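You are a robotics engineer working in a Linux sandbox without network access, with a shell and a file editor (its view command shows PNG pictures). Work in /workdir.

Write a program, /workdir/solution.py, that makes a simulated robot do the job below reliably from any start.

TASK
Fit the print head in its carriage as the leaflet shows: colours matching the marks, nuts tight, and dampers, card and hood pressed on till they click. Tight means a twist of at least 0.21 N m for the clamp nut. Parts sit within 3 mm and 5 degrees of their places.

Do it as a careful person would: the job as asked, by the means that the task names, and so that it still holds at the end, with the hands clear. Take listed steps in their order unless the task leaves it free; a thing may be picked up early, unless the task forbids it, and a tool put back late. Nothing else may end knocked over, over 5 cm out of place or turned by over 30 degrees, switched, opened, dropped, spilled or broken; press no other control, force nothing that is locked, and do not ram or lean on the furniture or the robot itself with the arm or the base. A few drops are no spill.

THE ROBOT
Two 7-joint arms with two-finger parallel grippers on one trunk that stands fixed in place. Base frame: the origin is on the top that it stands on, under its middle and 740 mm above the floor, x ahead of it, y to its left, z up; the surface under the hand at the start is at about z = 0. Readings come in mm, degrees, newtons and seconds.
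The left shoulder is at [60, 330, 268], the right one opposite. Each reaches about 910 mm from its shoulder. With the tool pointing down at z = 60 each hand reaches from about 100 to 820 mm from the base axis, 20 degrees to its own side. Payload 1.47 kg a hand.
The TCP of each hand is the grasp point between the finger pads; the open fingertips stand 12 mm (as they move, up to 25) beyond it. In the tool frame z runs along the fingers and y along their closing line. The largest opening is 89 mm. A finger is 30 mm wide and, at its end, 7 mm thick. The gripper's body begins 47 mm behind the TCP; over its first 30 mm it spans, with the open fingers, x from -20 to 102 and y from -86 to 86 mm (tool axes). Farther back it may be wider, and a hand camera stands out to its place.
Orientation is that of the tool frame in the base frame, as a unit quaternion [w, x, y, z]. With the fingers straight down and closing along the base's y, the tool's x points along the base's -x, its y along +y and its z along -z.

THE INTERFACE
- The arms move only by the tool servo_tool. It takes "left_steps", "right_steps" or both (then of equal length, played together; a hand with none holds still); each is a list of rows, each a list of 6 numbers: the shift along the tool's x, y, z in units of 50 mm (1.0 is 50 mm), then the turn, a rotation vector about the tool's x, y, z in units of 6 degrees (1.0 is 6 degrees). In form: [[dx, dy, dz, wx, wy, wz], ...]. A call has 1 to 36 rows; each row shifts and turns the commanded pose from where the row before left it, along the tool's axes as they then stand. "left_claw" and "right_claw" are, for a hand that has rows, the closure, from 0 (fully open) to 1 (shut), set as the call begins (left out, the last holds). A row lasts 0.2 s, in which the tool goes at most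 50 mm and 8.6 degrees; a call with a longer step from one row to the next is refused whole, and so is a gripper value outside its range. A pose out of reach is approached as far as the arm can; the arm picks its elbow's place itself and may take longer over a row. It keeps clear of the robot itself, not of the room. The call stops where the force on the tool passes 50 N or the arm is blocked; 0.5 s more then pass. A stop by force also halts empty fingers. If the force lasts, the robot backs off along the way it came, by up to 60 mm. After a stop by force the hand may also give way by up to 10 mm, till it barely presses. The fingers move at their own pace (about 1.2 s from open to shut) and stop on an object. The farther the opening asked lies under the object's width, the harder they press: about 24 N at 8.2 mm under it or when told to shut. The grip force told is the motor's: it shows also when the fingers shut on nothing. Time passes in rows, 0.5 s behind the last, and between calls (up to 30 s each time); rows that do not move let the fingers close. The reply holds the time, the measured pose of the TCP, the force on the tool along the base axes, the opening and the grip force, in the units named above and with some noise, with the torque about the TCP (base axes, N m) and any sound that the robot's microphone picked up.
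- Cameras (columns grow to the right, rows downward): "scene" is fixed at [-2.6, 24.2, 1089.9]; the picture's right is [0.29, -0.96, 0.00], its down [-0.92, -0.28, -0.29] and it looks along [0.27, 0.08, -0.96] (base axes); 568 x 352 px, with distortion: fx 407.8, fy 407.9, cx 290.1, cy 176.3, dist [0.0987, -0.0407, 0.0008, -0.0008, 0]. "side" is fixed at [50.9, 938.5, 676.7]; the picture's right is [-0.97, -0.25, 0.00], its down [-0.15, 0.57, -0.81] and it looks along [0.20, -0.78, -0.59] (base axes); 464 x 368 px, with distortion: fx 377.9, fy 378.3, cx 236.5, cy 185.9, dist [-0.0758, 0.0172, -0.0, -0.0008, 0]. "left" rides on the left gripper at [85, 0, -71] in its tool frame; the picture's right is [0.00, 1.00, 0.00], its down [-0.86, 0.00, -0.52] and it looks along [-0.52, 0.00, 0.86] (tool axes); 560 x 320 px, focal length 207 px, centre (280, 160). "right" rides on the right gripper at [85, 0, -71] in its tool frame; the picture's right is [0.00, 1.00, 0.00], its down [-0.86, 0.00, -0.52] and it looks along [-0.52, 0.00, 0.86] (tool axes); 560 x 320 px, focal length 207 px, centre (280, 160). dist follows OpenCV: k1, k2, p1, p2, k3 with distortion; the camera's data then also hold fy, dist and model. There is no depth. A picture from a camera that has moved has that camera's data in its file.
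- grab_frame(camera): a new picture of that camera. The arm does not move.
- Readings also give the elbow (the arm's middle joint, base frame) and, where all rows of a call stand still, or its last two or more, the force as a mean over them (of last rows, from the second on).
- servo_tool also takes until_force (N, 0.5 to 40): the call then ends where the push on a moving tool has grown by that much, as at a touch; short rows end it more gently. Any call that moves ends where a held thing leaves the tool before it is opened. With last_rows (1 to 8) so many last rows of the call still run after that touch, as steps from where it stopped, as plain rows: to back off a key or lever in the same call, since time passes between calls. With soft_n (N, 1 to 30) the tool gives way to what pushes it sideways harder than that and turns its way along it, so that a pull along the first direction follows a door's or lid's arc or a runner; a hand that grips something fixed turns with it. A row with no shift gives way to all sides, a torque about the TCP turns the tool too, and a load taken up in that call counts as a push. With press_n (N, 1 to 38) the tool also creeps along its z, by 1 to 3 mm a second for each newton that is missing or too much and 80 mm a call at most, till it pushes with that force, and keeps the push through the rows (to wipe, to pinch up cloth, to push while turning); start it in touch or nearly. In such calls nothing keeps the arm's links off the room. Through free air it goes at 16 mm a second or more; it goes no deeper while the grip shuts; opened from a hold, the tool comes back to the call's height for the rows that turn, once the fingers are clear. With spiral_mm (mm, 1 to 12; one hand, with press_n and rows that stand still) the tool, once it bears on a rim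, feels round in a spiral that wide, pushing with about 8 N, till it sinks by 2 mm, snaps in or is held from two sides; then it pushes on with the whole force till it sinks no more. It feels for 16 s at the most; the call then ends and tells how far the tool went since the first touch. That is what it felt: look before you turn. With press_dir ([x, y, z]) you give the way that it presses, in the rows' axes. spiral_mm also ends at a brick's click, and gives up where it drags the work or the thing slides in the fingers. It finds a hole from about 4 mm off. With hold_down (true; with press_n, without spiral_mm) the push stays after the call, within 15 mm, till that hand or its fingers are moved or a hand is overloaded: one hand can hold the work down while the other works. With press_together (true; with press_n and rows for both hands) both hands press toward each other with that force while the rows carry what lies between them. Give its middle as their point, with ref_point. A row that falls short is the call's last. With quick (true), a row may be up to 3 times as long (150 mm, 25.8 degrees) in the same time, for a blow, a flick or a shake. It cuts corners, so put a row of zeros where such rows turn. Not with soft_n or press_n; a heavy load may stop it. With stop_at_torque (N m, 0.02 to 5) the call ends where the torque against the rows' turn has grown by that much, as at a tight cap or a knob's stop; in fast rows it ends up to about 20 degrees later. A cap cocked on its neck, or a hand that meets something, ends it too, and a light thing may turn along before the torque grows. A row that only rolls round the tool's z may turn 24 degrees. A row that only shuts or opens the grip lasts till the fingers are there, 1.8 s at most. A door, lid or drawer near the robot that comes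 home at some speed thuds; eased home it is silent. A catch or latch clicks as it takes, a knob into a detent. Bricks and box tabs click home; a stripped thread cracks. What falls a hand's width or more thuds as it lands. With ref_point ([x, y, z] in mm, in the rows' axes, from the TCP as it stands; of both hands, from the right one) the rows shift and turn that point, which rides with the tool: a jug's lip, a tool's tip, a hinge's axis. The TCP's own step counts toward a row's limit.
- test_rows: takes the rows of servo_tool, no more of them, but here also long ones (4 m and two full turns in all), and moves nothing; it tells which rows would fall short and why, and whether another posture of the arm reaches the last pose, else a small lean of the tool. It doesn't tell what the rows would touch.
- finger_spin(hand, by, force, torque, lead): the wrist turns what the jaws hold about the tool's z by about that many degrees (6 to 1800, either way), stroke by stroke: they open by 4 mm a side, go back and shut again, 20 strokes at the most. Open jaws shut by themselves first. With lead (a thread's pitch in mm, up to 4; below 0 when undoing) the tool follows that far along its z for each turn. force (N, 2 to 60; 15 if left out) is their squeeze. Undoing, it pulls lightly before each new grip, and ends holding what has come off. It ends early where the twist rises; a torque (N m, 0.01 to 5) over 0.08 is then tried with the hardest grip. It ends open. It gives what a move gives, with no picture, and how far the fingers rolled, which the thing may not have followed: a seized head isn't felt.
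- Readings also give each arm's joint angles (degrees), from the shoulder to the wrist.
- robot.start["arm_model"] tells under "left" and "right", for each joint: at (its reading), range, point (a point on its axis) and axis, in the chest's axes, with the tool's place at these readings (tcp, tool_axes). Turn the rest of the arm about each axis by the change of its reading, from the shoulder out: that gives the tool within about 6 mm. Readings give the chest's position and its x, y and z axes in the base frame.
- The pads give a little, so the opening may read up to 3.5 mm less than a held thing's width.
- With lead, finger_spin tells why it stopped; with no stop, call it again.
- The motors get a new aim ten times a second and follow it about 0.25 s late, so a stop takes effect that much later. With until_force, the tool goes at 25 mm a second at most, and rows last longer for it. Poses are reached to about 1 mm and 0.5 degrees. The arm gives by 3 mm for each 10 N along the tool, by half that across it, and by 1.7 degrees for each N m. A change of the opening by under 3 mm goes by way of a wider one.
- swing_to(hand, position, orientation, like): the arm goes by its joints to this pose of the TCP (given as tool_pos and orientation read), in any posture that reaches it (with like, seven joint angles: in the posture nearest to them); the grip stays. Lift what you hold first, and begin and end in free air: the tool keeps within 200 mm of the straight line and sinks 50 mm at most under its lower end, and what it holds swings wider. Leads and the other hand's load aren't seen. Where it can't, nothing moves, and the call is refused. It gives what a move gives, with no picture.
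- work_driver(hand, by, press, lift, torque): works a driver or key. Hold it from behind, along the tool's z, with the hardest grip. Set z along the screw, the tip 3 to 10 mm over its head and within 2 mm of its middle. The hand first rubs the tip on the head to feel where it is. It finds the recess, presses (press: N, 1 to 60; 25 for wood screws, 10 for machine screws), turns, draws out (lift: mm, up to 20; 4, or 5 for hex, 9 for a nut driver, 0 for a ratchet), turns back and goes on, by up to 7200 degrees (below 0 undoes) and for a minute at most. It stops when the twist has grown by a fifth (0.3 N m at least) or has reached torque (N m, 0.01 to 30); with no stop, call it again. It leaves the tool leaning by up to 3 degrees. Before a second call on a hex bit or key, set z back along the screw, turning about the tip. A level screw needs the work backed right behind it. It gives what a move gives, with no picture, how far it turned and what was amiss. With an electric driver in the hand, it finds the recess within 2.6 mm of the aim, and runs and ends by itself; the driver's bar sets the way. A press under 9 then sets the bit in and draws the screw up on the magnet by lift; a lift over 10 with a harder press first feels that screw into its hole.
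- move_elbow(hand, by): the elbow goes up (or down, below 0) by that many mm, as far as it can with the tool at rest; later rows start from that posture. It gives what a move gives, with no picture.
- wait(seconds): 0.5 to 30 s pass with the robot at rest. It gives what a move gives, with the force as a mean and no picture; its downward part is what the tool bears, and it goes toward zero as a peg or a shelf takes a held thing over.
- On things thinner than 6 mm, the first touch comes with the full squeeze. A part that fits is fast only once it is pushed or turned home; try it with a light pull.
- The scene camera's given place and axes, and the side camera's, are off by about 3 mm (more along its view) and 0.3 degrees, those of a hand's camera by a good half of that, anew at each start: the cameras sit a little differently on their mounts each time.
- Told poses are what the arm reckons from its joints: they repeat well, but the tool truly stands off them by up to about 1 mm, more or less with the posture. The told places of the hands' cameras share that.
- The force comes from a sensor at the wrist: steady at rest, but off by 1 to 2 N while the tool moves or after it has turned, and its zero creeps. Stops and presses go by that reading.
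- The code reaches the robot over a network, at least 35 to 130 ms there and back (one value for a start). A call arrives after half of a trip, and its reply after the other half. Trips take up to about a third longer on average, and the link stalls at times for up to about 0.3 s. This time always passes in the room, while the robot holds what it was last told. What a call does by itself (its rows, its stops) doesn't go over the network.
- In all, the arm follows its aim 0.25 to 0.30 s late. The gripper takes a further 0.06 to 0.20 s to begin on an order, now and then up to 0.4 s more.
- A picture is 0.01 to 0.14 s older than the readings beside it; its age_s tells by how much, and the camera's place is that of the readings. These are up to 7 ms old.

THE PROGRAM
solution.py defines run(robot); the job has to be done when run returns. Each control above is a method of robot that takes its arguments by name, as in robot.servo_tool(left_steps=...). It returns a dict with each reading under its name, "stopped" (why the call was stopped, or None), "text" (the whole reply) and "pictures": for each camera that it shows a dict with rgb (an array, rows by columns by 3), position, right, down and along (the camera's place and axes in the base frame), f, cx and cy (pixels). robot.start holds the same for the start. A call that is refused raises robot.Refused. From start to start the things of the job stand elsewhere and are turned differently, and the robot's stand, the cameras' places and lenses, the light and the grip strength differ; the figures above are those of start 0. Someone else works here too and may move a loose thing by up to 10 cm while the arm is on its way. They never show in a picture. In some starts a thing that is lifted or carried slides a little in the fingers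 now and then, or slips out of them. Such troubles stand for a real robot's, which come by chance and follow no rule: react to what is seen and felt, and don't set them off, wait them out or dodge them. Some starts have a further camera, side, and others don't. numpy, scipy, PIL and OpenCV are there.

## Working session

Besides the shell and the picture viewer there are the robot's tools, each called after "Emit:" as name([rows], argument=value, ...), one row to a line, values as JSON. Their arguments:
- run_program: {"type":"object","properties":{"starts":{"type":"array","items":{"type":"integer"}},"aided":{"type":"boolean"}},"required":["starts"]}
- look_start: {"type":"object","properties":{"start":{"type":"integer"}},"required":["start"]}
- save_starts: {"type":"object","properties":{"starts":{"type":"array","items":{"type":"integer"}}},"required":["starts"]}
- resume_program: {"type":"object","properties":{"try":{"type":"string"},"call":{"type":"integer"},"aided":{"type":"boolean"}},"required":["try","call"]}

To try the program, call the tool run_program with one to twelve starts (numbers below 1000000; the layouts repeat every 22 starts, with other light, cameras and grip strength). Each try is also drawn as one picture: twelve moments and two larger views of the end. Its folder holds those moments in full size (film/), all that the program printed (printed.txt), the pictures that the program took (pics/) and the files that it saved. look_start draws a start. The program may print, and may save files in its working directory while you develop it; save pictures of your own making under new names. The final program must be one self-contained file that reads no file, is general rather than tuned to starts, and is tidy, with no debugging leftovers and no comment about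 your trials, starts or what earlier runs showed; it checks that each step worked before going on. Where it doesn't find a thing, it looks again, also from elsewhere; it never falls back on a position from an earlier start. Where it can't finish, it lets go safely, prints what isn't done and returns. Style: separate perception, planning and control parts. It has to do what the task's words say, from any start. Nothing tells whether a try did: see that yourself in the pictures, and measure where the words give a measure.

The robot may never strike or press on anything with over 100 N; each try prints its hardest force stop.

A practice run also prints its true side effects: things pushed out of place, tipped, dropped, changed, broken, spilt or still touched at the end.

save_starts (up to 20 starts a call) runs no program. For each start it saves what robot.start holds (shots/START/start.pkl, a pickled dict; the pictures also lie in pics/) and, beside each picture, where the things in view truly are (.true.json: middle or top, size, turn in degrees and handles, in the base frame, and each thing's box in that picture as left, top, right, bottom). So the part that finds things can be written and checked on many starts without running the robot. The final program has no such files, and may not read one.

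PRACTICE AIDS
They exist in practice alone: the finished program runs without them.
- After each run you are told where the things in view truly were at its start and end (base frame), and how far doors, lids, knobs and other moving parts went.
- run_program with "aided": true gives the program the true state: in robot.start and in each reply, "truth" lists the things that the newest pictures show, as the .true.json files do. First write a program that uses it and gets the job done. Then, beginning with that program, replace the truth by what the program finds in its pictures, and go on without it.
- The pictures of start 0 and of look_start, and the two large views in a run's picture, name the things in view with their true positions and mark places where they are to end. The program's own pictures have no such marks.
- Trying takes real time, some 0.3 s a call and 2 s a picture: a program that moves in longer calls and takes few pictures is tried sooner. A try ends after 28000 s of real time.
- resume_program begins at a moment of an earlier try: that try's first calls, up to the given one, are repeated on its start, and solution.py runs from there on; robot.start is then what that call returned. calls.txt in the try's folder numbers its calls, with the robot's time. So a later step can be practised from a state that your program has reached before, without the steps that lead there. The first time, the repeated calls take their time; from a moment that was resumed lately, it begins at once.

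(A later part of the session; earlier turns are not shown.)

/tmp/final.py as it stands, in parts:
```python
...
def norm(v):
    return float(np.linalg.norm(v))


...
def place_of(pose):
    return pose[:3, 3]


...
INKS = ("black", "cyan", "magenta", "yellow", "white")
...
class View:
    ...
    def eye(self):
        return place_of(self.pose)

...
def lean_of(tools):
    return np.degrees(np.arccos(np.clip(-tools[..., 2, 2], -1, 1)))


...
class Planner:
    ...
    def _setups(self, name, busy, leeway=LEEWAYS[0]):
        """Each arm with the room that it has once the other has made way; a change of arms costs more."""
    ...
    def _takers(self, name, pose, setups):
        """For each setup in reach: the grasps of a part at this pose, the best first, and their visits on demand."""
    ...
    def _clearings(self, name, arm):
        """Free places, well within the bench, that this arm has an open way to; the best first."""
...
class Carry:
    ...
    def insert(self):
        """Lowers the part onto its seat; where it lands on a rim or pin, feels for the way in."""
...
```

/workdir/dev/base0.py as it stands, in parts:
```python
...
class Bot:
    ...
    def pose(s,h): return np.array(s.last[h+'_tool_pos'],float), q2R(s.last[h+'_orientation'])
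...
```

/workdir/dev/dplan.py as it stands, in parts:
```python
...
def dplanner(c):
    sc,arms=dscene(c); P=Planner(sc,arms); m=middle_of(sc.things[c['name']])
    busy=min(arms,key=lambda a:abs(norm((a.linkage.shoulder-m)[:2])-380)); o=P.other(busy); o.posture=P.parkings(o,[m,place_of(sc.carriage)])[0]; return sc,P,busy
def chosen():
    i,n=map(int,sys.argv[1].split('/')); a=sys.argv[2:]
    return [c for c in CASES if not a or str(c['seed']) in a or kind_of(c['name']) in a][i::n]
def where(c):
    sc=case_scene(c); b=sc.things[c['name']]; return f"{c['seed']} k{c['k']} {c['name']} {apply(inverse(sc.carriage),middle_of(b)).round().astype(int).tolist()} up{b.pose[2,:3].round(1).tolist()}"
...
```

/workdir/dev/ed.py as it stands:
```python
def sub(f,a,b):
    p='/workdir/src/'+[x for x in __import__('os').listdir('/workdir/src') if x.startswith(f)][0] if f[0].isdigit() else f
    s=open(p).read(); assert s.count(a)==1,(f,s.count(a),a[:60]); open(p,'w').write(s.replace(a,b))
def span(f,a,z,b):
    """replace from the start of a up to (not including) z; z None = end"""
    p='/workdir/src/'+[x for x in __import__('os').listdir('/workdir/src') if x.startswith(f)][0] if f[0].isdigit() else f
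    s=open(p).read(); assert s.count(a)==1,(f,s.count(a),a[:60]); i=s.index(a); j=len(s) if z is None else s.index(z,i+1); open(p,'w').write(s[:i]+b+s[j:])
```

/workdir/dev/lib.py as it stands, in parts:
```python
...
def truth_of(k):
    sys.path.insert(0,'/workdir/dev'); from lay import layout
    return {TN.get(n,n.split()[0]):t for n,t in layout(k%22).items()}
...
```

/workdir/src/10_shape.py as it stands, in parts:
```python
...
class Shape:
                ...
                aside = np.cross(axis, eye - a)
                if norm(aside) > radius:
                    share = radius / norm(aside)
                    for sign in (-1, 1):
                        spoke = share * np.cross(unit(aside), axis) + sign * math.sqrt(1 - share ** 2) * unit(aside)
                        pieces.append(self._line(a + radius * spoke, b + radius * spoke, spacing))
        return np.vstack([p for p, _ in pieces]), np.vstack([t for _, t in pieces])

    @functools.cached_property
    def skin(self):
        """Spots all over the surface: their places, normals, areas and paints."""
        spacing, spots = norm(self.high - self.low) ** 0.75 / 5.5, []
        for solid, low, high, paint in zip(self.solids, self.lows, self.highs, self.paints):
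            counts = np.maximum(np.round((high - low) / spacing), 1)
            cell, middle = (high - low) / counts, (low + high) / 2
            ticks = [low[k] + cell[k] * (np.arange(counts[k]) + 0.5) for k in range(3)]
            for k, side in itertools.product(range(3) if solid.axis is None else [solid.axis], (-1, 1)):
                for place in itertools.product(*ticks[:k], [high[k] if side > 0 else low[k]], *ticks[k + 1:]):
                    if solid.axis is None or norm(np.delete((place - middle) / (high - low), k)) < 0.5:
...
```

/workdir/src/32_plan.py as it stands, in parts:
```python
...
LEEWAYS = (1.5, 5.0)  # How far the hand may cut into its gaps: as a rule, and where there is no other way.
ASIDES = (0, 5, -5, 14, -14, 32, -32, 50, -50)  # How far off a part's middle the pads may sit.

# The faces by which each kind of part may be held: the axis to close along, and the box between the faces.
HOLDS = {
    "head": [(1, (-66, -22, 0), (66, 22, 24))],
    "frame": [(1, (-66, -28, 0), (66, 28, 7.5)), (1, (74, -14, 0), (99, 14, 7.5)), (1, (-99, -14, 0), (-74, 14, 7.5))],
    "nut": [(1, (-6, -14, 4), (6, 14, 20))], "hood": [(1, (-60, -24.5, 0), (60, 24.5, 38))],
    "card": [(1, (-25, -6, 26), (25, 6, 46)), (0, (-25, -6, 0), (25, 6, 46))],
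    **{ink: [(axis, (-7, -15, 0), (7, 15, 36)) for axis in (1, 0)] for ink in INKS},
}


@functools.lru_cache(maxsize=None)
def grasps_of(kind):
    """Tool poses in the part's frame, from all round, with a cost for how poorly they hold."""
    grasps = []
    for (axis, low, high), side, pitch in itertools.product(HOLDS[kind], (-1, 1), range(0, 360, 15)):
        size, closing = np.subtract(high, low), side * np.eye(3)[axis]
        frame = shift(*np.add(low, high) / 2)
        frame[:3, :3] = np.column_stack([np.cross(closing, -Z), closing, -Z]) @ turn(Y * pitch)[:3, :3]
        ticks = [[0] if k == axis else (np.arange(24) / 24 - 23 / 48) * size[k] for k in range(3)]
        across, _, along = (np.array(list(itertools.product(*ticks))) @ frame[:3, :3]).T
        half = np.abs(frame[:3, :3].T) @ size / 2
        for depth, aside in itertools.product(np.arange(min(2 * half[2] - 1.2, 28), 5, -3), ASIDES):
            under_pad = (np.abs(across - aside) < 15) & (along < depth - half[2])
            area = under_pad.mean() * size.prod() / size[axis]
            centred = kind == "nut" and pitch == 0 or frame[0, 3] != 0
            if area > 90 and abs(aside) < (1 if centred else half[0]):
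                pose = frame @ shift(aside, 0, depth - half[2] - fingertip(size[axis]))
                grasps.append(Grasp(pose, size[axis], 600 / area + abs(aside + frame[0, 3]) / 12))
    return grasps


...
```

```bash
cd /workdir; cat dev/par.sh dev/dsee.py dev/t20.py; cat dev/drender.py; cat dev/ed.py
```

```text
cd /workdir; export OMP_NUM_THREADS=1 OPENBLAS_NUM_THREADS=1; s=$1; o=$2; shift; shift
(python3 dev/$s.py 0/2 "$@" > /tmp/p1.txt 2>&1 & python3 dev/$s.py 1/2 "$@" > /tmp/p2.txt 2>&1; wait); cat /tmp/p1.txt /tmp/p2.txt | sort -n > $o
exec(open('/workdir/dev/dplan.py').read().split("if __name__==")[0]); import os
def err(n,a,b):
    if kind_of(n)=='nut': return max(norm(apply(a.pose-b.pose,Z*z)) for z in(0,19))
    return min(displacement(a,Body(b.shape,b.pose@s)) for s in symmetries_of(n))
for c in chosen():
    S=pickle.load(open(f"/workdir/syn/{c['seed']}.pkl",'rb')); c['mounts']={k:np.eye(4) for k in('left','right','scene')}; e=case_eyes(c); n=c['name']; true=e.scene.things.pop(n)
    far,near=(case_views({**c,'views':S[k]}) for k in('far','near')); t=time.process_time(); e.find_missing(far); o=[]; t1=time.process_time()
    if n not in e.scene.things or norm(middle_of(e.scene.things[n])-middle_of(true))>30:
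        o.append('MISS' if n not in e.scene.things else 'WRONG'); e.scene.things[n]=find_at(e._evidence(far,n),kind_of(n),middle_of(true),e.scene.bodies(n)).body
    t2=time.process_time(); ok=e.examine(n,near[:int(os.environ.get('NV',4))]); d=ok and err(n,true,e.scene.things[n])
    print(where(c),*o,'LOST' if not ok else f"{'BAD' if d>3 else 'ok'} {d:.1f}",f'{t1-t:.0f}s {time.process_time()-t2:.0f}s',flush=True)
exec(open('/workdir/dev/t3.py').read().split("if __name")[0])
sc,arms=mock(2); sc.things['head']=Body(SHAPES['head'],sc.seat('head')); sc.fitted.add('head'); sc.note_footing([a.linkage.foot for a in arms])
def pic(n):
    f=glob.glob(f'/workdir/runs/018_start1696/pics/{n}_*.json')[0]
    p=json.load(open(f)); p['rgb']=cv2.imread(f[:-4]+'png')[:,:,::-1]
    v=View(p); cam=np.eye(4); cam[:3,:3]=np.c_[Y,unit(np.array([-.86,0,-.52])),CAMERA_AIM]; cam[:3,3]=CAMERA_PLACE
    return v if 'scene' in f else View(p,'right',robot=hand_bodies(v.told@inverse(cam),WIDEST))
e=Eyes.__new__(Eyes); e.scene=sc; e.phantoms=[]
def show(f): print(middle_of(f.body),'yaw %.0f tilt %.0f L%.2f S%.2f M%.2f'%(yaw_of(f.body.pose),tilt_of(f.body.pose),f.likeness,f.support,merit_of(f)))
_ex=examine
def examine(*a):
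    t=time.time(); f=_ex(*a); print('   ex %.1fs'%(time.time()-t),end=' '); show(f); return f
for ns in ((112,115),(119,123,124),(128,132,133),(140,143),(149,153,154)):
    sc.things.pop('frame',0); t=time.time(); f=e._find('frame',e._evidence([pic(n) for n in ns])); print(ns,'%.1fs'%(time.time()-t),end=' '); show(f)
    sc.things['frame']=f.body
    for ms in ((158,161),(165,168)):
        if not e.examine('frame',[pic(n) for n in ms]): break
    else:
        P=Planner(sc,arms); t=time.time(); p=P.next_move('frame',arms[1]); print('   plan',p and (p.cost,p.arm.name,place_of(p.grasp.pose)),time.time()-t)
exec(open('/workdir/dev/dplan.py').read().split("if __name__==")[0])
def render(c,sc,P,camera,R):
    p=dict(start(c['k'])['pictures'][camera]); p.pop('dist',0); A={a.name:a for a in P.arms}
    if camera in A:
        C=A[camera].linkage.tool(A[camera].posture)@shift(85,0,-71)@turn((-24.4,-24.4,87.56)); p.update(position=C[:3,3],right=C[:3,0],down=C[:3,1],along=C[:3,2])
    v=View(p,mount=nudge(R.normal(0,[.4,.4,.4,.05,.05,.05]))); px=np.stack(np.meshgrid(np.arange(v.size[0]),np.arange(v.size[1])),-1)
    robot=[b for b in[*POLE,*(b for a in P.arms for b in a.linkage.bodies(a.posture,WIDEST))] if v.window(b)]
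    B=[b for b in sc.bodies('leaflet') if v.window(b)]+robot
    im=v.expect(B,px.reshape(-1,2)).colour.reshape(*px.shape[:2],3); w=v.window(sc.things[c['name']],4)
    if w:
        s=px[w[1]:w[3],w[0]:w[2]]; im[w[1]:w[3],w[0]:w[2]]=np.mean([v.expect(B,s.reshape(-1,2)+d).colour for d in((.25,.25),(-.25,.25),(.25,-.25),(-.25,-.25))],0).reshape(*s.shape[:2],3)
    p['rgb']=np.clip(cv2.GaussianBlur(im*.85,None,.7)+R.normal(0,2.5,im.shape),0,255).astype(np.uint8)
    return dict(picture=p,camera=camera,arms={a.name:(a.posture,WIDEST,a.linkage.tool(a.posture)) for a in P.arms})
for c in chosen():
    sc,P,busy=dplanner(c); m=middle_of(sc.things[c['name']]); R=np.random.default_rng(c['seed']); out={}
    for key,pl,d,n,r in(('far',c['last']*(1,1,0),300,2,60),('near',m+R.normal(0,5,3),200,4,25)):
        out[key]=[]
        for q in P.looks(busy,pl,d,n,r): busy.posture=q; out[key].append(render(c,sc,P,busy.name,R))
        if key=='far': out[key].append(render(c,sc,P,'scene',R))
    pickle.dump(out,open(f"/workdir/syn/{c['seed']}.pkl",'wb'))
def sub(f,a,b):
    p='/workdir/src/'+[x for x in __import__('os').listdir('/workdir/src') if x.startswith(f)][0] if f[0].isdigit() else f
    s=open(p).read(); assert s.count(a)==1,(f,s.count(a),a[:60]); open(p,'w').write(s.replace(a,b))
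def span(f,a,z,b):
    """replace from the start of a up to (not including) z; z None = end"""
    p='/workdir/src/'+[x for x in __import__('os').listdir('/workdir/src') if x.startswith(f)][0] if f[0].isdigit() else f
    s=open(p).read(); assert s.count(a)==1,(f,s.count(a),a[:60]); i=s.index(a); j=len(s) if z is None else s.index(z,i+1); open(p,'w').write(s[:i]+b+s[j:])
```

```bash
cd /workdir; cat dev/drops.py dev/dplan.py; cat dev/trace.py dev/quick.py; ls; ls tries 2>/dev/null | tail -5
```

```text
# rest poses of dropped parts, from a small physics model built of the program's own shapes
exec(open('/workdir/dev/t3.py').read().split("if __name")[0]); import mujoco
def q(T): return ' '.join(map(str,np.roll(Rotation.from_matrix(T[:3,:3]).as_quat(),1)))
def v3(a): return ' '.join(str(x/1000) for x in a)
def geoms(sh,kind):
    S=sh.solids
    if kind=='hood': S=[*ring((121.5,49.5),(115.2,43.2),0,35,'any'),block(121.5,49.5,35,37.7,'any')]
    if kind=='frame': S=S[:8]+[s._replace(low=np.add(s.low,(x,0,0)),high=np.add(s.high,(x,0,0))) for x in(-85,85) for s in ring((28,28),(8,8),0,7.5,'any')]+[block(5,28,0,7.5,'any',x=x) for x in(-68.5,68.5)]
    o=''
    for s in S:
        h=np.subtract(s.high,s.low)/2; c=np.add(s.high,s.low)/2
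        if h.min()<.2 or s.paint=='label': continue
        o+=f'<geom type="box" size="{v3(h)}" pos="{v3(c)}"/>' if s.axis is None else f'<geom type="cylinder" size="{v3(h[::2])}" pos="{v3(c)}"/>'
    return o
def drop(seed):
    R=np.random.default_rng(seed); k=int(R.integers(22)); sc,_=mock(k); names=list(SEATS); n=['head','frame','nut 1','nut 2',INKS[R.integers(5)],INKS[R.integers(5)],'card','hood'][seed%8]
    for m in names[:names.index(n)]: sc.things[m]=Body(SHAPES[kind_of(m)],sc.seat(m)); sc.fitted.add(m)
    a,b=flat_pose(*place_of(sc.things[n].pose)[:2],yaw_of(sc.things[n].pose)),sc.seat(n); f=R.uniform(.3,1) if R.random()<.5 else R.uniform(.8,1); way=place_of(b)-place_of(a)
    dy=wrap(yaw_of(b)-yaw_of(a),180); T=shift(*place_of(a)+way*f+Z*LIFT)@turn(Z*(yaw_of(b)-dy*(1-f)))@turn(R.normal(0,5,3)); vel=unit(way)*R.uniform(100,300)*min(1,2*(1-f)**.5)
    xml='<mujoco><option timestep="0.001" cone="elliptic"/><default><geom friction="0.6 0.005 0.0003" condim="6" solref="0.004 0.8"/></default><worldbody><geom type="plane" size="2 2 1"/>'
    for m,(sh,P) in sc.things.items():
        if m not in(n,): xml+=f'<body pos="{v3(place_of(P))}" quat="{q(P)}">{geoms(sh,m)}</body>'
    xml+=f'<body name="x" pos="{v3(place_of(T))}" quat="{q(T)}"><freejoint/>{geoms(sc.things[n].shape,n)}</body></worldbody></mujoco>'
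    M=mujoco.MjModel.from_xml_string(xml); D=mujoco.MjData(M); D.qvel[:3]=vel/1000; D.qvel[3:]=R.normal(0,1.5,3); mujoco.mj_step(M,D,2500)
    P=shift(*D.qpos[:3]*1000); P[:3,:3]=Rotation.from_quat(np.roll(D.qpos[3:],-1)).as_matrix(); sc.things[n]=Body(sc.things[n].shape,P)
    return dict(seed=seed,k=k,name=n,things={m:b.pose for m,b in sc.things.items()},fitted=sc.fitted,bench=sc.bench,last=place_of(T))
if __name__=='__main__':
    C=[drop(s) for s in range(320)]; pickle.dump(C,open('/workdir/dev/drops.pkl','wb'))
    for g in ('head','frame','nut','damper','card','hood'):
        print(g,sorted(Counter(int(round(tilt_of(c['things'][c['name']])/15)*15) for c in C if (c['name'] in INKS if g=='damper' else kind_of(c['name'])==g)).items()))
# planner on dropped parts, with perfect eyes.  usage: dplan.py part/parts [seeds]
exec(open('/workdir/dev/t3.py').read().split("if __name")[0])
CASES=pickle.load(open('/workdir/dev/drops.pkl','rb'))
def dscene(c):
    sc,arms=mock(c['k']); sc.note_footing([a.linkage.foot for a in arms]); s=case_scene(c); s.footing=sc.footing; return s,arms
def dplanner(c):
    sc,arms=dscene(c); P=Planner(sc,arms); m=middle_of(sc.things[c['name']])
    busy=min(arms,key=lambda a:abs(norm((a.linkage.shoulder-m)[:2])-380)); o=P.other(busy); o.posture=P.parkings(o,[m,place_of(sc.carriage)])[0]; return sc,P,busy
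def chosen():
    i,n=map(int,sys.argv[1].split('/')); a=sys.argv[2:]
    return [c for c in CASES if not a or str(c['seed']) in a or kind_of(c['name']) in a][i::n]
def where(c):
    sc=case_scene(c); b=sc.things[c['name']]; return f"{c['seed']} k{c['k']} {c['name']} {apply(inverse(sc.carriage),middle_of(b)).round().astype(int).tolist()} up{b.pose[2,:3].round(1).tolist()}"
if __name__=='__main__':
  for c in chosen():
    sc,P,busy=dplanner(c); n=c['name']; out=[]; t=time.process_time()
    for i in range(5):
        p=P.next_move(n,busy)
        if p is None: out.append('FAIL'); break
        busy=p.arm; P.other(busy).posture=p.parking; busy.posture=p.put.posture; sc.things[p.name]=Body(sc.things[p.name].shape,p.target); out.append(f'{p.name[:2]}{p.cost:.0f}')
        if sc.on_seat(n): break
    else: out.append('FAIL-loop')
    print(where(c),*out,f'{time.process_time()-t:.0f}s',flush=True)


# ---- development tracing (not part of the final program) ----
import pickle as _pk, time as _tm, traceback as _tb, io as _io
np.set_printoptions(precision=1,suppress=True,linewidth=200)
def yaw_of(p): return heading_of(p[:,0])
_LOG=[]; _DEPTH=[0]; _ECHO=[False]
def _say(*a):
    s=' '*_DEPTH[0]+' '.join(str(x) for x in a); _LOG.append(s)
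    if _ECHO[0]: print(s)
def _v(a,n=1): return '('+','.join(f'{x:.{n}f}' for x in np.ravel(a))+')'
def _f(x):
    if isinstance(x,Finding): return f'{_f(x.body)} L{x.likeness:.2f} S{x.support:.2f} M{merit_of(x):.2f}'
    if isinstance(x,Body): return f'{_v(middle_of(x))}y{yaw_of(x.pose):.1f}t{tilt_of(x.pose):.1f}'
    if isinstance(x,Plan): return f'plan[{x.name} {x.arm.name} c{x.cost:.1f} lean{lean_of(x.pick.tool):.0f}/{lean_of(x.put.tool):.0f} g{_v(place_of(x.grasp.pose))} op{x.pick.opening:.0f}/{x.put.opening:.0f}]'
    if isinstance(x,np.ndarray): return _v(place_of(x))+_v(turn_of(turn(Z*-round(yaw_of(x)/90)*90)@x@(turn(X*180) if x[2,2]<0 else np.eye(4)))) if x.shape==(4,4) else _v(x) if x.size<8 else '~'
    if isinstance(x,Arm): return x.name
    if type(x) is tuple: return ' '.join(_f(e) for e in x)
    return str(x) if x is None or isinstance(x,(str,bool,np.bool_)) else f'{x:.2f}' if isinstance(x,(int,float,np.floating)) else ''
def _wrap(owner,name,enter=False,args=True):
    fn=owner.get(name) if isinstance(owner,dict) else getattr(owner,name,None)
    if fn is None: return
    def w(*a,**k):
        head=name+' '+(' '.join(_f(x) for x in a if isinstance(x,str)) if args else ''); t=_tm.process_time()
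        if enter: _say('>',head); _DEPTH[0]+=1
        try: r=fn(*a,**k)
        except Exception as e:
            if not getattr(e,'_told',0): e._told=1; _say('!!',name,type(e).__name__,e)
            raise
        finally: _DEPTH[0]-=enter
        t=_tm.process_time()-t
        if not enter or r is not None: _say('=',head,_f(r),f'[{t:.0f}s]' if t>2 else '')
        return r
    owner.__setitem__(name,w) if isinstance(owner,dict) else setattr(owner,name,w)
for _n in 'survey search locate advance secure'.split(): _wrap(Job,_n,True)
for _n in 'take set_down insert finish'.split(): _wrap(Carry,_n,True)
for _n in 'line_up tighten click_home bring'.split(): _wrap(Carry,_n)
for _n in 'next_move'.split(): _wrap(Planner,_n)
for _n in 'carriage_in follow slid sits'.split(): _wrap(Eyes,_n)
_mv=Carry.move
def _move(s,*a,**k):
    r=_mv(s,*a,**k); _LOG[-1]+=f' H={s.height:.1f} held{_f(s.held)}'; return r
Carry.move=_move
_tr=Pilot.travel
def _travel(s,*a,**k):
    try: _tr(s,*a,**k)
    except Mishap as e: e._told=1; _say('!! travel',e); raise
Pilot.travel=_travel
for _n in 'find_anywhere examine judged calibrate'.split(): _wrap(globals(),_n)
class _Rec:
    def __init__(s,robot): s.r=robot; s.start=robot.start; s.Refused=robot.Refused; s.calls=[]
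    def __getattr__(s,name):
        def call(**k):
            n=len(s.calls)+1
            try: r=getattr(s.r,name)(**k)
            except s.Refused as e: s.calls.append((name,k,str(e))); _say(f'#{n}',name,'REFUSED',e); raise
            s.calls.append((name,k,r)); h=k.get('hand') or ('left' if 'left_steps' in k else 'right')
            if name=='wait' and 'sound' not in r['text']: pass
            elif name=='grab_frame': _say(f'#{n} pic',k['camera'])
            elif name=='test_rows': 'every row' in r['text'] or _say(f'#{n} test',r['text'][:200])
            else:
                ex=[l.replace('the force on the tool changed by as much as was asked','TOUCH').replace("; the commanded pose now lies on the row's line, as far along as the tool got",'').replace('the commanded pose is now the measured one','cm') for l in r['text'].split('\n') if l and not l.startswith(('left_','right_','chest','clock','left joints','right joints'))]
                o={a:round(b,2) for a,b in k.items() if isinstance(b,(int,float))}
                _say(f"#{n} {name[:5]} {h[0]} {o or ''} t{r['clock']:.0f} p{_v(r[h+'_tool_pos'])} F{_v(r[h+'_ft_force'])} op{r[h+'_opening']}",('q'+_v(r[h+'_joint angles'],0)+(' OFF'+_v(k['like'],0) if np.abs(np.subtract(k['like'],r[h+'_joint angles'])).max()>8 else '')) if name=='swing_to' else '',*ex)
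            return r
        return call
_run=run
def run(robot):
    rec=_Rec(robot); t=_tm.time()
    try: _run(rec)
    except BaseException as e:
        _say(_tb.format_exc()); print('EXC',repr(e)[:150])
    print('heard','|'.join(r['heard'] for _,_,r in rec.calls if isinstance(r,dict) and r.get('heard')))
    print('mishaps',sum('!!' in l for l in _LOG),'real',round(_tm.time()-t),'cpu',round(_tm.process_time()))
    open('trace.txt','w').write('\n'.join(_LOG)+'\n'); _pk.dump((robot.start,rec.calls),open('rec.pkl','wb'))
ATTEMPTS=5
__pycache__
dev
pics
runs
shots
solution.py
src
start0
syn
v
```

```bash
cd /workdir; for d in runs/01[2-8]*; do n=$(grep -c "left the fingers" $d/printed.txt); [ "$n" != 0 ] && { echo "== $d"; grep -v "^heard\|^mishaps" $d/printed.txt | cut -c1-110 | head -12; }; done; ls -d runs/01[2-8]* | wc -l
```

```text
== runs/015_start99
Trying again: the cyan has left the fingers.
Trying again: a swing was stopped: stopped (right hand): the held thing left the tool; the commanded pose is n
All parts are fitted.
== runs/017_start1696
Trying again: a swing was stopped: stopped (left hand): the held thing left the tool; the commanded pose is no
Trying again: the frame has left the fingers.
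All parts are fitted.
== runs/017_start22017
Trying again: the head has left the fingers.
All parts are fitted.
64
```

```bash
cd /workdir; grep -v " ok " /tmp/dsee0.txt; echo; grep "MISS\|WRONG" /tmp/dsee0.txt | grep " ok "; echo; grep FAIL /tmp/dplan0.txt
```

```text
3 k17 nut 2 [147, -66, 12] up[-0.4, 0.8, 0.5] BAD 13.3 1s 0s
15 k20 hood [-133, -36, 50] up[0.6, 0.0, 0.8] MISS LOST 2s 2s
16 k11 head [-80, -92, 16] up[0.0, -0.4, -0.9] BAD 140.6 2s 1s
24 k8 head [-15, -14, 50] up[-0.1, 0.6, 0.8] BAD 38.3 2s 1s
31 k12 hood [-29, 32, 78] up[0.0, -0.9, 0.5] MISS LOST 2s 1s
33 k19 frame [-37, 25, 44] up[-0.0, -0.8, 0.6] BAD 53.4 1s 1s
37 k3 yellow [26, 4, 61] up[0.8, -0.1, 0.6] MISS BAD 9.6 1s 1s
41 k14 frame [-4, -62, 36] up[0.0, 0.7, -0.7] WRONG BAD 54.5 1s 1s
50 k17 nut 1 [-122, 4, 13] up[-0.0, -0.0, -1.0] BAD 3.5 1s 0s
62 k9 card [46, 103, 8] up[0.0, -1.0, -0.1] BAD 4.1 1s 1s
73 k18 frame [1, 5, 58] up[0.0, -0.5, 0.8] WRONG BAD 8.1 1s 2s
76 k12 white [58, -7, 65] up[-0.8, 0.3, 0.5] MISS BAD 27.8 1s 1s
80 k19 head [-22, -72, 22] up[0.0, 1.0, -0.0] BAD 139.4 1s 1s
97 k3 frame [-4, 33, 39] up[-0.0, -0.6, 0.8] BAD 57.4 1s 1s
102 k9 card [25, 107, 8] up[-0.0, -1.0, -0.1] BAD 3.7 1s 1s
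103 k12 hood [-19, 31, 79] up[0.2, -0.8, 0.6] MISS LOST 2s 1s
105 k6 frame [-88, 6, 37] up[0.3, -0.4, 0.9] BAD 56.8 1s 3s
107 k2 nut 2 [98, 47, 26] up[-0.0, 0.0, -1.0] BAD 27.3 1s 0s
111 k10 hood [-10, 0, 81] up[0.2, 0.1, 1.0] MISS LOST 2s 1s
112 k4 head [-22, -71, 22] up[-0.0, 1.0, -0.0] BAD 139.5 1s 1s
119 k9 hood [-60, 49, 69] up[0.5, -0.9, -0.0] MISS LOST 2s 2s
120 k7 head [-52, -84, 17] up[0.0, 0.5, -0.9] BAD 26.3 2s 1s
127 k11 hood [-2, 31, 78] up[0.0, -0.9, 0.5] MISS LOST 2s 1s
143 k20 hood [-11, 0, 83] up[0.3, -0.0, 1.0] MISS LOST 2s 1s
145 k11 frame [10, -45, 25] up[-0.0, 0.7, 0.7] BAD 37.8 1s 1s
151 k16 hood [-5, -6, 71] up[0.0, 0.1, 1.0] MISS LOST 2s 2s

1 k10 frame [-4, 0, 61] up[0.0, -0.0, 1.0] MISS ok 0.8 2s 1s
5 k14 black [-48, 3, 59] up[1.0, 0.0, 0.0] MISS ok 1.3 1s 1s
8 k15 head [-14, -14, 56] up[-0.2, 0.0, 1.0] MISS ok 1.2 2s 2s
13 k19 white [40, -2, 70] up[0.6, -0.2, 0.8] MISS ok 1.9 1s 0s
17 k16 frame [-17, 2, 51] up[0.1, 0.0, 1.0] WRONG ok 0.3 1s 1s
36 k8 black [-50, 1, 58] up[1.0, 0.0, 0.3] MISS ok 0.4 1s 1s
44 k14 black [-56, -6, 65] up[0.7, 0.2, 0.7] MISS ok 1.2 1s 1s
47 k2 hood [-107, 92, 26] up[-0.0, -0.3, 0.9] MISS ok 0.8 1s 1s
63 k10 hood [-100, 77, 26] up[0.0, -0.3, 0.9] MISS ok 1.0 2s 1s
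64 k11 head [-59, -46, 38] up[-0.2, 0.6, 0.8] MISS ok 1.0 2s 1s
78 k16 card [7, 41, 41] up[-0.1, 0.6, 0.8] MISS ok 1.6 1s 1s
85 k15 white [121, -18, 16] up[0.9, 0.2, 0.3] MISS ok 0.5 2s 1s
95 k9 hood [-80, 59, 35] up[0.0, -0.0, 1.0] MISS ok 0.7 2s 1s
113 k6 frame [-73, 8, 38] up[0.2, -0.4, 0.9] MISS ok 1.9 1s 2s
116 k5 black [-13, -4, 59] up[-1.0, 0.0, 0.0] MISS ok 1.1 1s 1s
128 k15 head [-48, -52, 33] up[0.2, 0.3, 0.9] MISS ok 1.0 3s 1s
132 k18 black [-43, 1, 69] up[-0.0, -0.0, 1.0] MISS ok 1.3 1s 1s
133 k11 black [-4, 3, 57] up[1.0, 0.1, -0.1] MISS ok 1.7 1s 1s
153 k15 frame [-12, 0, 61] up[0.0, 0.0, 1.0] MISS ok 0.7 1s 1s

2 k18 nut 1 [-141, 8, 10] up[-0.0, -0.0, -1.0] FAIL 1s
18 k19 nut 1 [14, -108, 13] up[0.8, 0.6, 0.0] nu9 FAIL 13s
26 k18 nut 1 [-138, 1, 11] up[-0.1, 0.0, -1.0] FAIL 1s
31 k12 hood [-29, 32, 78] up[0.0, -0.9, 0.5] FAIL 8s
32 k19 head [-32, -101, 22] up[0.0, 1.0, -0.0] nu8 FAIL 11s
33 k19 frame [-37, 25, 44] up[-0.0, -0.8, 0.6] FAIL 6s
41 k14 frame [-4, -62, 36] up[0.0, 0.7, -0.7] ca25 cy3 wh3 FAIL 36s
51 k8 nut 2 [75, -107, 12] up[-0.6, -0.6, 0.5] wh7 FAIL 20s
58 k11 nut 1 [-14, 104, 10] up[0.0, -0.0, -1.0] FAIL 2s
67 k17 nut 2 [134, -125, 13] up[0.7, 0.7, 0.0] FAIL 1s
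68 k10 magenta [-16, 48, 27] up[0.9, -0.3, 0.0] FAIL 7s
75 k14 nut 2 [82, 36, 30] up[-0.4, 0.1, -0.9] FAIL 4s
80 k19 head [-22, -72, 22] up[0.0, 1.0, -0.0] FAIL 1s
87 k13 hood [-82, -86, 25] up[0.0, 1.0, -0.0] FAIL 1s
98 k7 nut 1 [-71, -99, 10] up[-0.0, 0.0, -1.0] FAIL 1s
100 k16 white [32, 53, 23] up[1.0, 0.0, -0.0] FAIL 8s
106 k12 nut 1 [62, 104, 10] up[0.0, -0.0, -1.0] nu6 FAIL 3s
112 k4 head [-22, -71, 22] up[-0.0, 1.0, -0.0] FAIL 1s
123 k0 nut 2 [194, 97, 10] up[-0.0, -0.0, -1.0] ma1 ca1 FAIL 7s
127 k11 hood [-2, 31, 78] up[0.0, -0.9, 0.5] FAIL 13s
130 k15 nut 1 [-166, 39, 13] up[0.9, 0.4, 0.0] FAIL 2s
145 k11 frame [10, -45, 25] up[-0.0, 0.7, 0.7] FAIL 1s
159 k19 hood [-78, 154, 25] up[0.0, -1.0, -0.0] FAIL 1s
```

```bash
cd /workdir; export OMP_NUM_THREADS=1 OPENBLAS_NUM_THREADS=1; rm -rf /tmp/src_017; cp -r src /tmp/src_017; cp -r src dev/src_017
python3 - <<'E'
import sys; sys.path.insert(0,'dev')
from ed import *
sub('dev/drops.py',"way=place_of(b)-place_of(a)\n","way=place_of(b)-place_of(a)\n    if seed>=320: f=R.uniform(0,.02) if R.random()<.6 else R.uniform(0,.3)\n")
sub('dev/drops.py',"*min(1,2*(1-f)**.5)","*min(1,2*(1-f)**.5,2*f**.5)")
sub('dev/drops.py',"range(320)","range(400)")
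E
cp dev/drops.pkl /tmp/drops_old.pkl; time python3 dev/drops.py; cat dev/t3.py | head -30; grep -n "def case_scene" -A8 dev/*.py | head -40
```

```text
head [(0, 22), (15, 11), (30, 6), (45, 3), (90, 5), (150, 3)]
frame [(0, 20), (15, 9), (30, 15), (45, 5), (135, 1)]
nut [(0, 17), (60, 34), (90, 27), (150, 1), (165, 2), (180, 19)]
damper [(0, 14), (15, 4), (30, 5), (45, 12), (60, 7), (75, 13), (90, 41), (105, 2), (120, 1), (180, 1)]
card [(0, 15), (30, 3), (45, 3), (60, 3), (75, 1), (90, 14), (105, 3), (120, 8)]
hood [(0, 17), (15, 9), (30, 2), (45, 2), (60, 6), (90, 3), (165, 1), (180, 10)]
exec(open('/workdir/dev/lib.py').read()); load_src('39')
class A: pass
def mock(k):
    s=start(k); T=truth_of(k); sc=Scene(); K=linkages(s); arms=[]
    for h in K: a=A(); a.name=h; a.linkage=K[h]; a.posture=np.array(s[h+'_joint angles']); a.opening=88; arms.append(a)
    ly=T['leaflet']['yaw']
    C=flat_pose(368,-170,-45) if ly>-60 else (flat_pose(290,170,-90) if k in(12,18) else flat_pose(340,220,-90)) if ly>-110 else flat_pose(326,128 if k==11 else 198,-135)
    sc.things['carriage']=Body(SHAPES['carriage'],C); sc.bench=((-630,630),(-380,420))
    for n,t in T.items():
        if n=='leaflet': sc.things[n]=Body(LEAFLET_STAND,flat_pose(*t['centre'][:2],t['yaw'])@shift(y=-91)@turn(X*62)); continue
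        sh=SHAPES[kind_of(n)]; lie=(0,0,0); yaw=t['yaw']
        if t['tilt']>45: lie=(0,90,0) if t['foot_top_z'][1]<27 else (90,0,0)
        elif n in INKS and t['size'][0]>t['size'][1]: yaw+=90
        sc.things[n]=Body(sh,flat_pose(*t['centre'][:2],yaw)@resting(sh,lie))
    return sc,arms
if __name__=='__main__':
  for k in map(int,sys.argv[1:]):
    sc,arms=mock(k); P=Planner(sc,arms); busy=min(arms,key=lambda a:norm(a.linkage.shoulder-place_of(sc.carriage))); out=str(k); t0=time.time()
    def go(a,q,load=None):
        global out
        S=P.space(a,load and n); r=S.route(a.posture,q,a.opening,load)
        if r is None: print("   X",k,n,a.name,a.posture.round(),S.gaps(a.posture,a.opening,load).round(),q.round(),S.gaps(q,a.opening,load).round(),P.other(a).posture[:2].round(),np.min([S.gaps(a.posture+(q-a.posture)*f,a.opening,load) for f in np.linspace(0,1,30)],0).round())
        a.posture=q
        out+='X' if r is None else '' if len(r)==1 else str(len(r))
    def way(a,n): go(P.other(a),P.parkings(P.other(a),[middle_of(sc.things[e]) for e in (n,'carriage')])[0])
    for n in SEATS:
        for i in range(3):
            t=time.time(); p=P.next_move(n,busy); t=time.time()-t; d=p and p.name==n and sc.misfit(n,p.target)[0]<1
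            if p is None: out+=f' {n}:FAIL'; break
            busy=a=p.arm; out+=f" {n[:2]}{'' if d else '>'}{a.name[0].upper()}{p.cost:.0f}"+(f'/{lean_of(p.pick.tool):.0f}/{lean_of(p.put.tool):.0f}' if not d else '')+('f' if abs(p.pick.posture[4])>80 else '')+(f'({t:.0f}s)' if t>3 else '')+':'
dev/lib.py:51:def case_scene(c):
dev/lib.py-52-    s=Scene(); s.things={n:Body(LEAFLET_STAND if n=='leaflet' else SHAPES[kind_of(n)],p) for n,p in c['things'].items()}; s.fitted=set(c['fitted']); s.bench=c['bench']; return s
dev/lib.py-53-def case_eyes(c):
dev/lib.py-54-    e=Eyes.__new__(Eyes); e.scene=case_scene(c); e.mounts=c['mounts']; e.phantoms=[]; return e
dev/lib.py-55-def edge_pic(v,body,others,size=390,half=None):
dev/lib.py-56-    l,t,r,b=v.window(body); c=np.array([l+r,t+b])/2; half=half or max(r-l,b-t)/2+6; sc=size/2/half
dev/lib.py-57-    M=np.array([[sc,0,size/2-sc*c[0]],[0,sc,size/2-sc*c[1]]]); im=cv2.warpAffine(bgr(v.rgb),M,(size,size),flags=cv2.INTER_CUBIC)
dev/lib.py-58-    for o in outlines_of([v],body,others,2):
dev/lib.py-59-        for p in o.project(body.pose)[0]: cv2.circle(im,tuple((M@[*p,1]*8).astype(int)),10,(0,255,0),-1,cv2.LINE_AA,3)
real	0m19.537s
user	0m18.920s
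sys	0m0.257s
```

```bash
cd /workdir; cat dev/lib.py | head -50; ls syn | wc -l; time sh dev/par.sh dplan /tmp/dplan0b.txt $(seq 320 399); grep FAIL /tmp/dplan0b.txt
```

```text
import pickle,sys,glob,time,json
import numpy as np
np.set_printoptions(precision=2,suppress=True,linewidth=170)
def load_src(upto='99'):
    for f in sorted(glob.glob('/workdir/src/*.py')):
        if f.split('/')[-1][:2]<=upto: exec(compile(open(f).read(),f,'exec'),globals())
def yaw_of(p): return heading_of(p[:,0])
def toolpose(rd,h):
    T=np.eye(4);q=rd[h+'_orientation'];T[:3,:3]=Rotation.from_quat([*q[1:],q[0]]).as_matrix();T[:3,3]=rd[h+'_tool_pos'];return T
def grid(ims,cols,name='/workdir/v/m.png'):
    ims=list(ims); H=max(i.shape[0] for i in ims); W=max(i.shape[1] for i in ims)
    ims=[np.pad(i,((0,H-i.shape[0]),(0,W-i.shape[1]),(0,0))) for i in ims]
    while len(ims)%cols: ims.append(ims[0]*0)
    cv2.imwrite(name,np.vstack([np.hstack(ims[i:i+cols]) for i in range(0,len(ims),cols)]))
def bgr(a): return np.ascontiguousarray(np.clip(a,0,255).astype(np.uint8)[:,:,::-1])
def rectify(v,P,ax,ay,xs,ys,sc,step=20,gain=1):
    """image on the plane through P's origin spanned by local axes ax, ay"""
    gx,gy=np.meshgrid(np.arange(xs[0],xs[1],1/sc),np.arange(ys[0],ys[1],1/sc))
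    pts=apply(P,gx[...,None]*np.array(ax)+gy[...,None]*np.array(ay)); px=v.project(pts)
    im=bgr(255*(v.sample(px)/255)**(1/gain)*v.shows(px)[...,None]); ov=im.copy()
    for x in range(-(-xs[0]//step)*step,xs[1],step):
        cv2.line(ov,(int((x-xs[0])*sc),0),(int((x-xs[0])*sc),9999),(255,0,0),1)
    for y in range(-(-ys[0]//step)*step,ys[1],step):
        cv2.line(ov,(0,int((y-ys[0])*sc)),(9999,int((y-ys[0])*sc)),(255,0,0),1)
    im=cv2.addWeighted(im,.75,ov,.25,0)
    for x in range(-(-xs[0]//step)*step,xs[1],step): cv2.putText(im,str(x),(int((x-xs[0])*sc)-10,10),0,.33,(0,0,255),1)
    for y in range(-(-ys[0]//step)*step,ys[1],step): cv2.putText(im,str(y),(0,int((y-ys[0])*sc)+4),0,.33,(0,0,255),1)
    return im
def start(k): return pickle.load(open(f'/workdir/shots/{k}/start.pkl','rb'))
def overlay(v,bodies,sc=1.5,col=(0,0,255)):
    W,H=int(v.size[0]*sc),int(v.size[1]*sc); gx,gy=np.meshgrid(np.arange(W),np.arange(H))
    own=v.expect(bodies,np.c_[(gx.ravel()+.5)/sc-.5,(gy.ravel()+.5)/sc-.5]).owner.reshape(H,W)
    im=cv2.resize(bgr(v.rgb*.85),(W,H),interpolation=cv2.INTER_CUBIC)
    e=(own!=np.roll(own,1,0))|(own!=np.roll(own,1,1)); im[e]=col; return im
def linkages(s): return {h:Linkage(s['arm_model'][h],s['chest position']) for h in('left','right')}
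TN={'print head':'head','clamp frame':'frame','clamp nut':'nut 1','clamp nut2':'nut 2','driver card':'card','damper hood':'hood','print head leaflet':'leaflet','peg board':'peg board'}
def truth_of(k):
    sys.path.insert(0,'/workdir/dev'); from lay import layout
    return {TN.get(n,n.split()[0]):t for n,t in layout(k%22).items()}
def terr(T,n,b):
    c=[t for m,t in T.items() if kind_of(m)==kind_of(n)]
    if not c: return 0,0,0
    t=min(c,key=lambda t:norm(t['centre']-middle_of(b)))
    dy=0 if kind_of(n)=='nut' or t['tilt']>45 else wrap(yaw_of(b.pose)-t['yaw']+(90 if n in INKS and t['size'][0]>t['size'][1] else 0),360 if n=='head' else 180)
    return norm(t['centre']-middle_of(b)),dy,tilt_of(b.pose)-t['tilt']
_K=None
def load_cases(pat): return [c for f in sorted(glob.glob(f'/workdir/runs/{pat}/cases.pkl')) for c in pickle.load(open(f,'rb'))]
def case_views(c):
    global _K; _K=_K or linkages(start(0))
    return [View(r['picture'],r['camera'],c['mounts'][r['camera']],[*POLE,*(b for h,(q,o,T) in r['arms'].items() for b in _K[h].bodies(q,o)[:-2]+hand_bodies(T,o))]) for r in c['views']]
160
347 k15 nut 2 [84, -123, 10] up[-0.0, -0.0, -1.0] ye2 FAIL 10s
354 k15 nut 1 [-43, 144, 13] up[0.7, -0.7, 0.0] FAIL 1s
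355 k10 nut 2 [-8, -161, 12] up[0.7, 0.5, 0.5] FAIL 2s
371 k20 nut 2 [306, -91, 10] up[-0.0, -0.0, -1.0] FAIL 2s
386 k7 nut 1 [-45, -57, 12] up[-0.1, -0.2, -1.0] FAIL 1s
395 k9 nut 2 [58, -95, 10] up[-0.0, -0.0, -1.0] bl1 FAIL 4s
real	1m42.251s
user	3m19.677s
sys	0m0.262s
```

```bash
cd /workdir; export OMP_NUM_THREADS=1 OPENBLAS_NUM_THREADS=1; cat > dev/t22.py <<'E'
exec(open('/workdir/dev/dplan.py').read().split("if __name__==")[0])
for c in chosen():
    sc,P,busy=dplanner(c); n=c['name']; pose=sc.things[n].pose; print(where(c),place_of(pose).round(),[round(norm((a.linkage.shoulder-place_of(pose))[:2])) for a in P.arms])
    setups=P._setups(n,busy); T=P._takers(n,pose,setups)
    for t in T:
        ok=[i for i in range(len(t.grasps.cost)) if t.visit(i)]
        print('  ',t.setup.arm.name,len(t.grasps.cost),len(ok),sorted({int(round(lean_of(t.grasps.pose[i]))) for i in ok}))
    print('   clearings',[len(P._clearings(n,a)) for a in P.arms])
E
python3 dev/t22.py 0/1 67 354 355 371 2 98 130 58
```

```text
2 k18 nut 1 [-141, 8, 10] up[-0.0, -0.0, -1.0] [298. 311.  19.] [239, 684]
   left 144 76 [150, 165, 180]
   left 144 76 [150, 165, 180]
   left 144 76 [150, 165, 180]
   right 144 52 [165, 180]
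   right 144 52 [165, 180]
   right 144 56 [165, 180]
   clearings [8, 8]
58 k11 nut 1 [-14, 104, 10] up[0.0, -0.0, -1.0] [409.  64.  19.] [439, 526]
   left 144 118 [150, 165, 180]
   left 144 118 [150, 165, 180]
   left 144 118 [150, 165, 180]
   right 144 123 [150, 165, 180]
   right 144 123 [150, 165, 180]
   right 144 123 [150, 165, 180]
   clearings [8, 8]
67 k17 nut 2 [134, -125, 13] up[0.7, 0.7, 0.0] [137. 184.  13.] [165, 520]
   right 52 30 [60, 75, 90, 105, 120]
   right 52 30 [60, 75, 90, 105, 120]
   left 52 31 [60, 75, 90, 105, 120]
   right 52 28 [75, 90, 105, 120]
   left 52 31 [60, 75, 90, 105, 120]
   clearings [8, 8]
98 k7 nut 1 [-71, -99, 10] up[-0.0, 0.0, -1.0] [241. 291.  19.] [185, 647]
   left 144 35 [150, 165, 180]
   left 144 35 [150, 165, 180]
   left 144 35 [150, 165, 180]
   right 144 29 [150, 165, 180]
   right 144 100 [150, 165, 180]
   right 144 24 [150, 165]
   clearings [8, 8]
130 k15 nut 1 [-166, 39, 13] up[0.9, 0.4, 0.0] [461. 285.  13.] [404, 735]
   left 68 54 [45, 60, 75, 90, 105, 120]
   left 68 54 [45, 60, 75, 90, 105, 120]
   right 68 19 [105, 120]
   right 68 19 [105, 120]
   right 68 19 [105, 120]
   clearings [8, 8]
354 k15 nut 1 [-43, 144, 13] up[0.7, -0.7, 0.0] [454. 135.  13.] [440, 610]
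   left 52 31 [60, 75, 90, 105]
   left 52 31 [60, 75, 90, 105]
   left 52 31 [60, 75, 90, 105]
   right 52 36 [60, 75, 90, 105, 120]
   right 52 36 [60, 75, 90, 105, 120]
   right 52 36 [60, 75, 90, 105, 120]
   clearings [8, 8]
355 k10 nut 2 [-8, -161, 12] up[0.7, 0.5, 0.5] [183. 221.   7.] [165, 564]
   right 68 15 [75, 90]
   right 68 29 [60, 75, 90]
   left 68 15 [60, 75, 90]
   right 68 16 [75, 90]
   left 68 15 [60, 75, 90]
   left 68 15 [60, 75, 90]
   clearings [8, 8]
371 k20 nut 2 [306, -91, 10] up[-0.0, -0.0, -1.0] [ 520. -451.   19.] [907, 476]
   right 144 144 [150, 165, 180]
   right 144 144 [150, 165, 180]
   left 144 0 []
   right 144 144 [150, 165, 180]
   left 144 0 []
   left 144 0 []
   clearings [8, 8]
```

```bash
cd /workdir; export OMP_NUM_THREADS=1 OPENBLAS_NUM_THREADS=1; grep 'nut.*-1.0\]' /tmp/dplan0.txt | grep -v FAIL | head -3; python3 - <<'E'
import sys; sys.path.insert(0,'dev')
from ed import *
sub('32',"ASIDES = (0, 5, -5, 14, -14, 32, -32, 50, -50)","ASIDES = (0, 5, -5, 10, -10, 14, -14, 32, -32, 50, -50)")
span('32',"HOLDS = {","\n\n@functools",'''HOLDS = {
    "head": [(1, (-66, -22, 0), (66, 22, 24)), (2, (-33, -22, 0), (33, 22, 33))],
    "frame": [(1, (-66, -28, 0), (66, 28, 7.5)), (1, (74, -14, 0), (99, 14, 7.5)), (1, (-99, -14, 0), (-74, 14, 7.5)),
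              (2, (-56, -28, 0), (56, 28, 12.7)), (2, (74, -14, 0), (99, 14, 7.5)), (2, (-99, -14, 0), (-74, 14, 7.5))],
    "nut": [(1, (-6, -14, 4), (6, 14, 20))],
    "hood": [(axis, (-60, -24.5, 0), (60, 24.5, 38)) for axis in (1, 2)],
    "card": [(1, (-25, -6, 26), (25, 6, 46)), (0, (-25, -6, 0), (25, 6, 46))],
    **{ink: [(axis, (-7, -15, 0), (7, 15, 36)) for axis in (1, 0)] for ink in INKS},
}
''')
sub('32','''        size, closing = np.subtract(high, low), side * np.eye(3)[axis]
''','''        size, closing, ahead = np.subtract(high, low), side * np.eye(3)[axis], Y if axis == 2 else -Z
''')
sub('32',"[np.cross(closing, -Z), closing, -Z]","[np.cross(closing, ahead), closing, ahead]")
sub('32',"(1 if centred else half[0])","(1 if centred else max(half[0], 11))")
E
python3 - <<'E'
exec(open('/workdir/dev/t3.py').read().split("if __name")[0])
for k in range(22):
    print(k,[(n,round(t['tilt'])) for n,t in truth_of(k).items() if t['tilt']>5 and n!='leaflet'])
E
ls runs | tail -3; ls runs/017_start1696 runs/017_start1696/film
```

```text
35 k2 nut 2 [85, 43, 26] up[-0.0, 0.0, -1.0] nu29 nu16 nu4 10s
50 k17 nut 1 [-122, 4, 13] up[-0.0, -0.0, -1.0] nu20 nu18 nu4 5s
99 k21 nut 2 [88, 28, 26] up[-0.0, 0.0, -1.0] nu30 nu18 nu4 9s
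0 []
1 [('magenta', 90)]
2 [('magenta', 90), ('white', 90)]
3 []
4 []
5 []
6 []
7 [('yellow', 90)]
8 [('magenta', 97)]
9 []
10 []
11 []
12 []
13 [('cyan', 95), ('yellow', 85)]
14 []
15 []
16 [('black', 18), ('yellow', 12)]
17 []
18 []
19 []
20 []
21 []
018_start440000
018_start44019
018_start4411
runs/017_start1696:
calls.txt
film
film.png
pics
printed.txt
solution.py

runs/017_start1696/film:
00_0s.png
01_28s.png
02_50s.png
03_95s.png
04_142s.png
05_179s.png
06_241s.png
07_303s.png
08_622s.png
09_859s.png
10_953s.png
11_1096s.png
```

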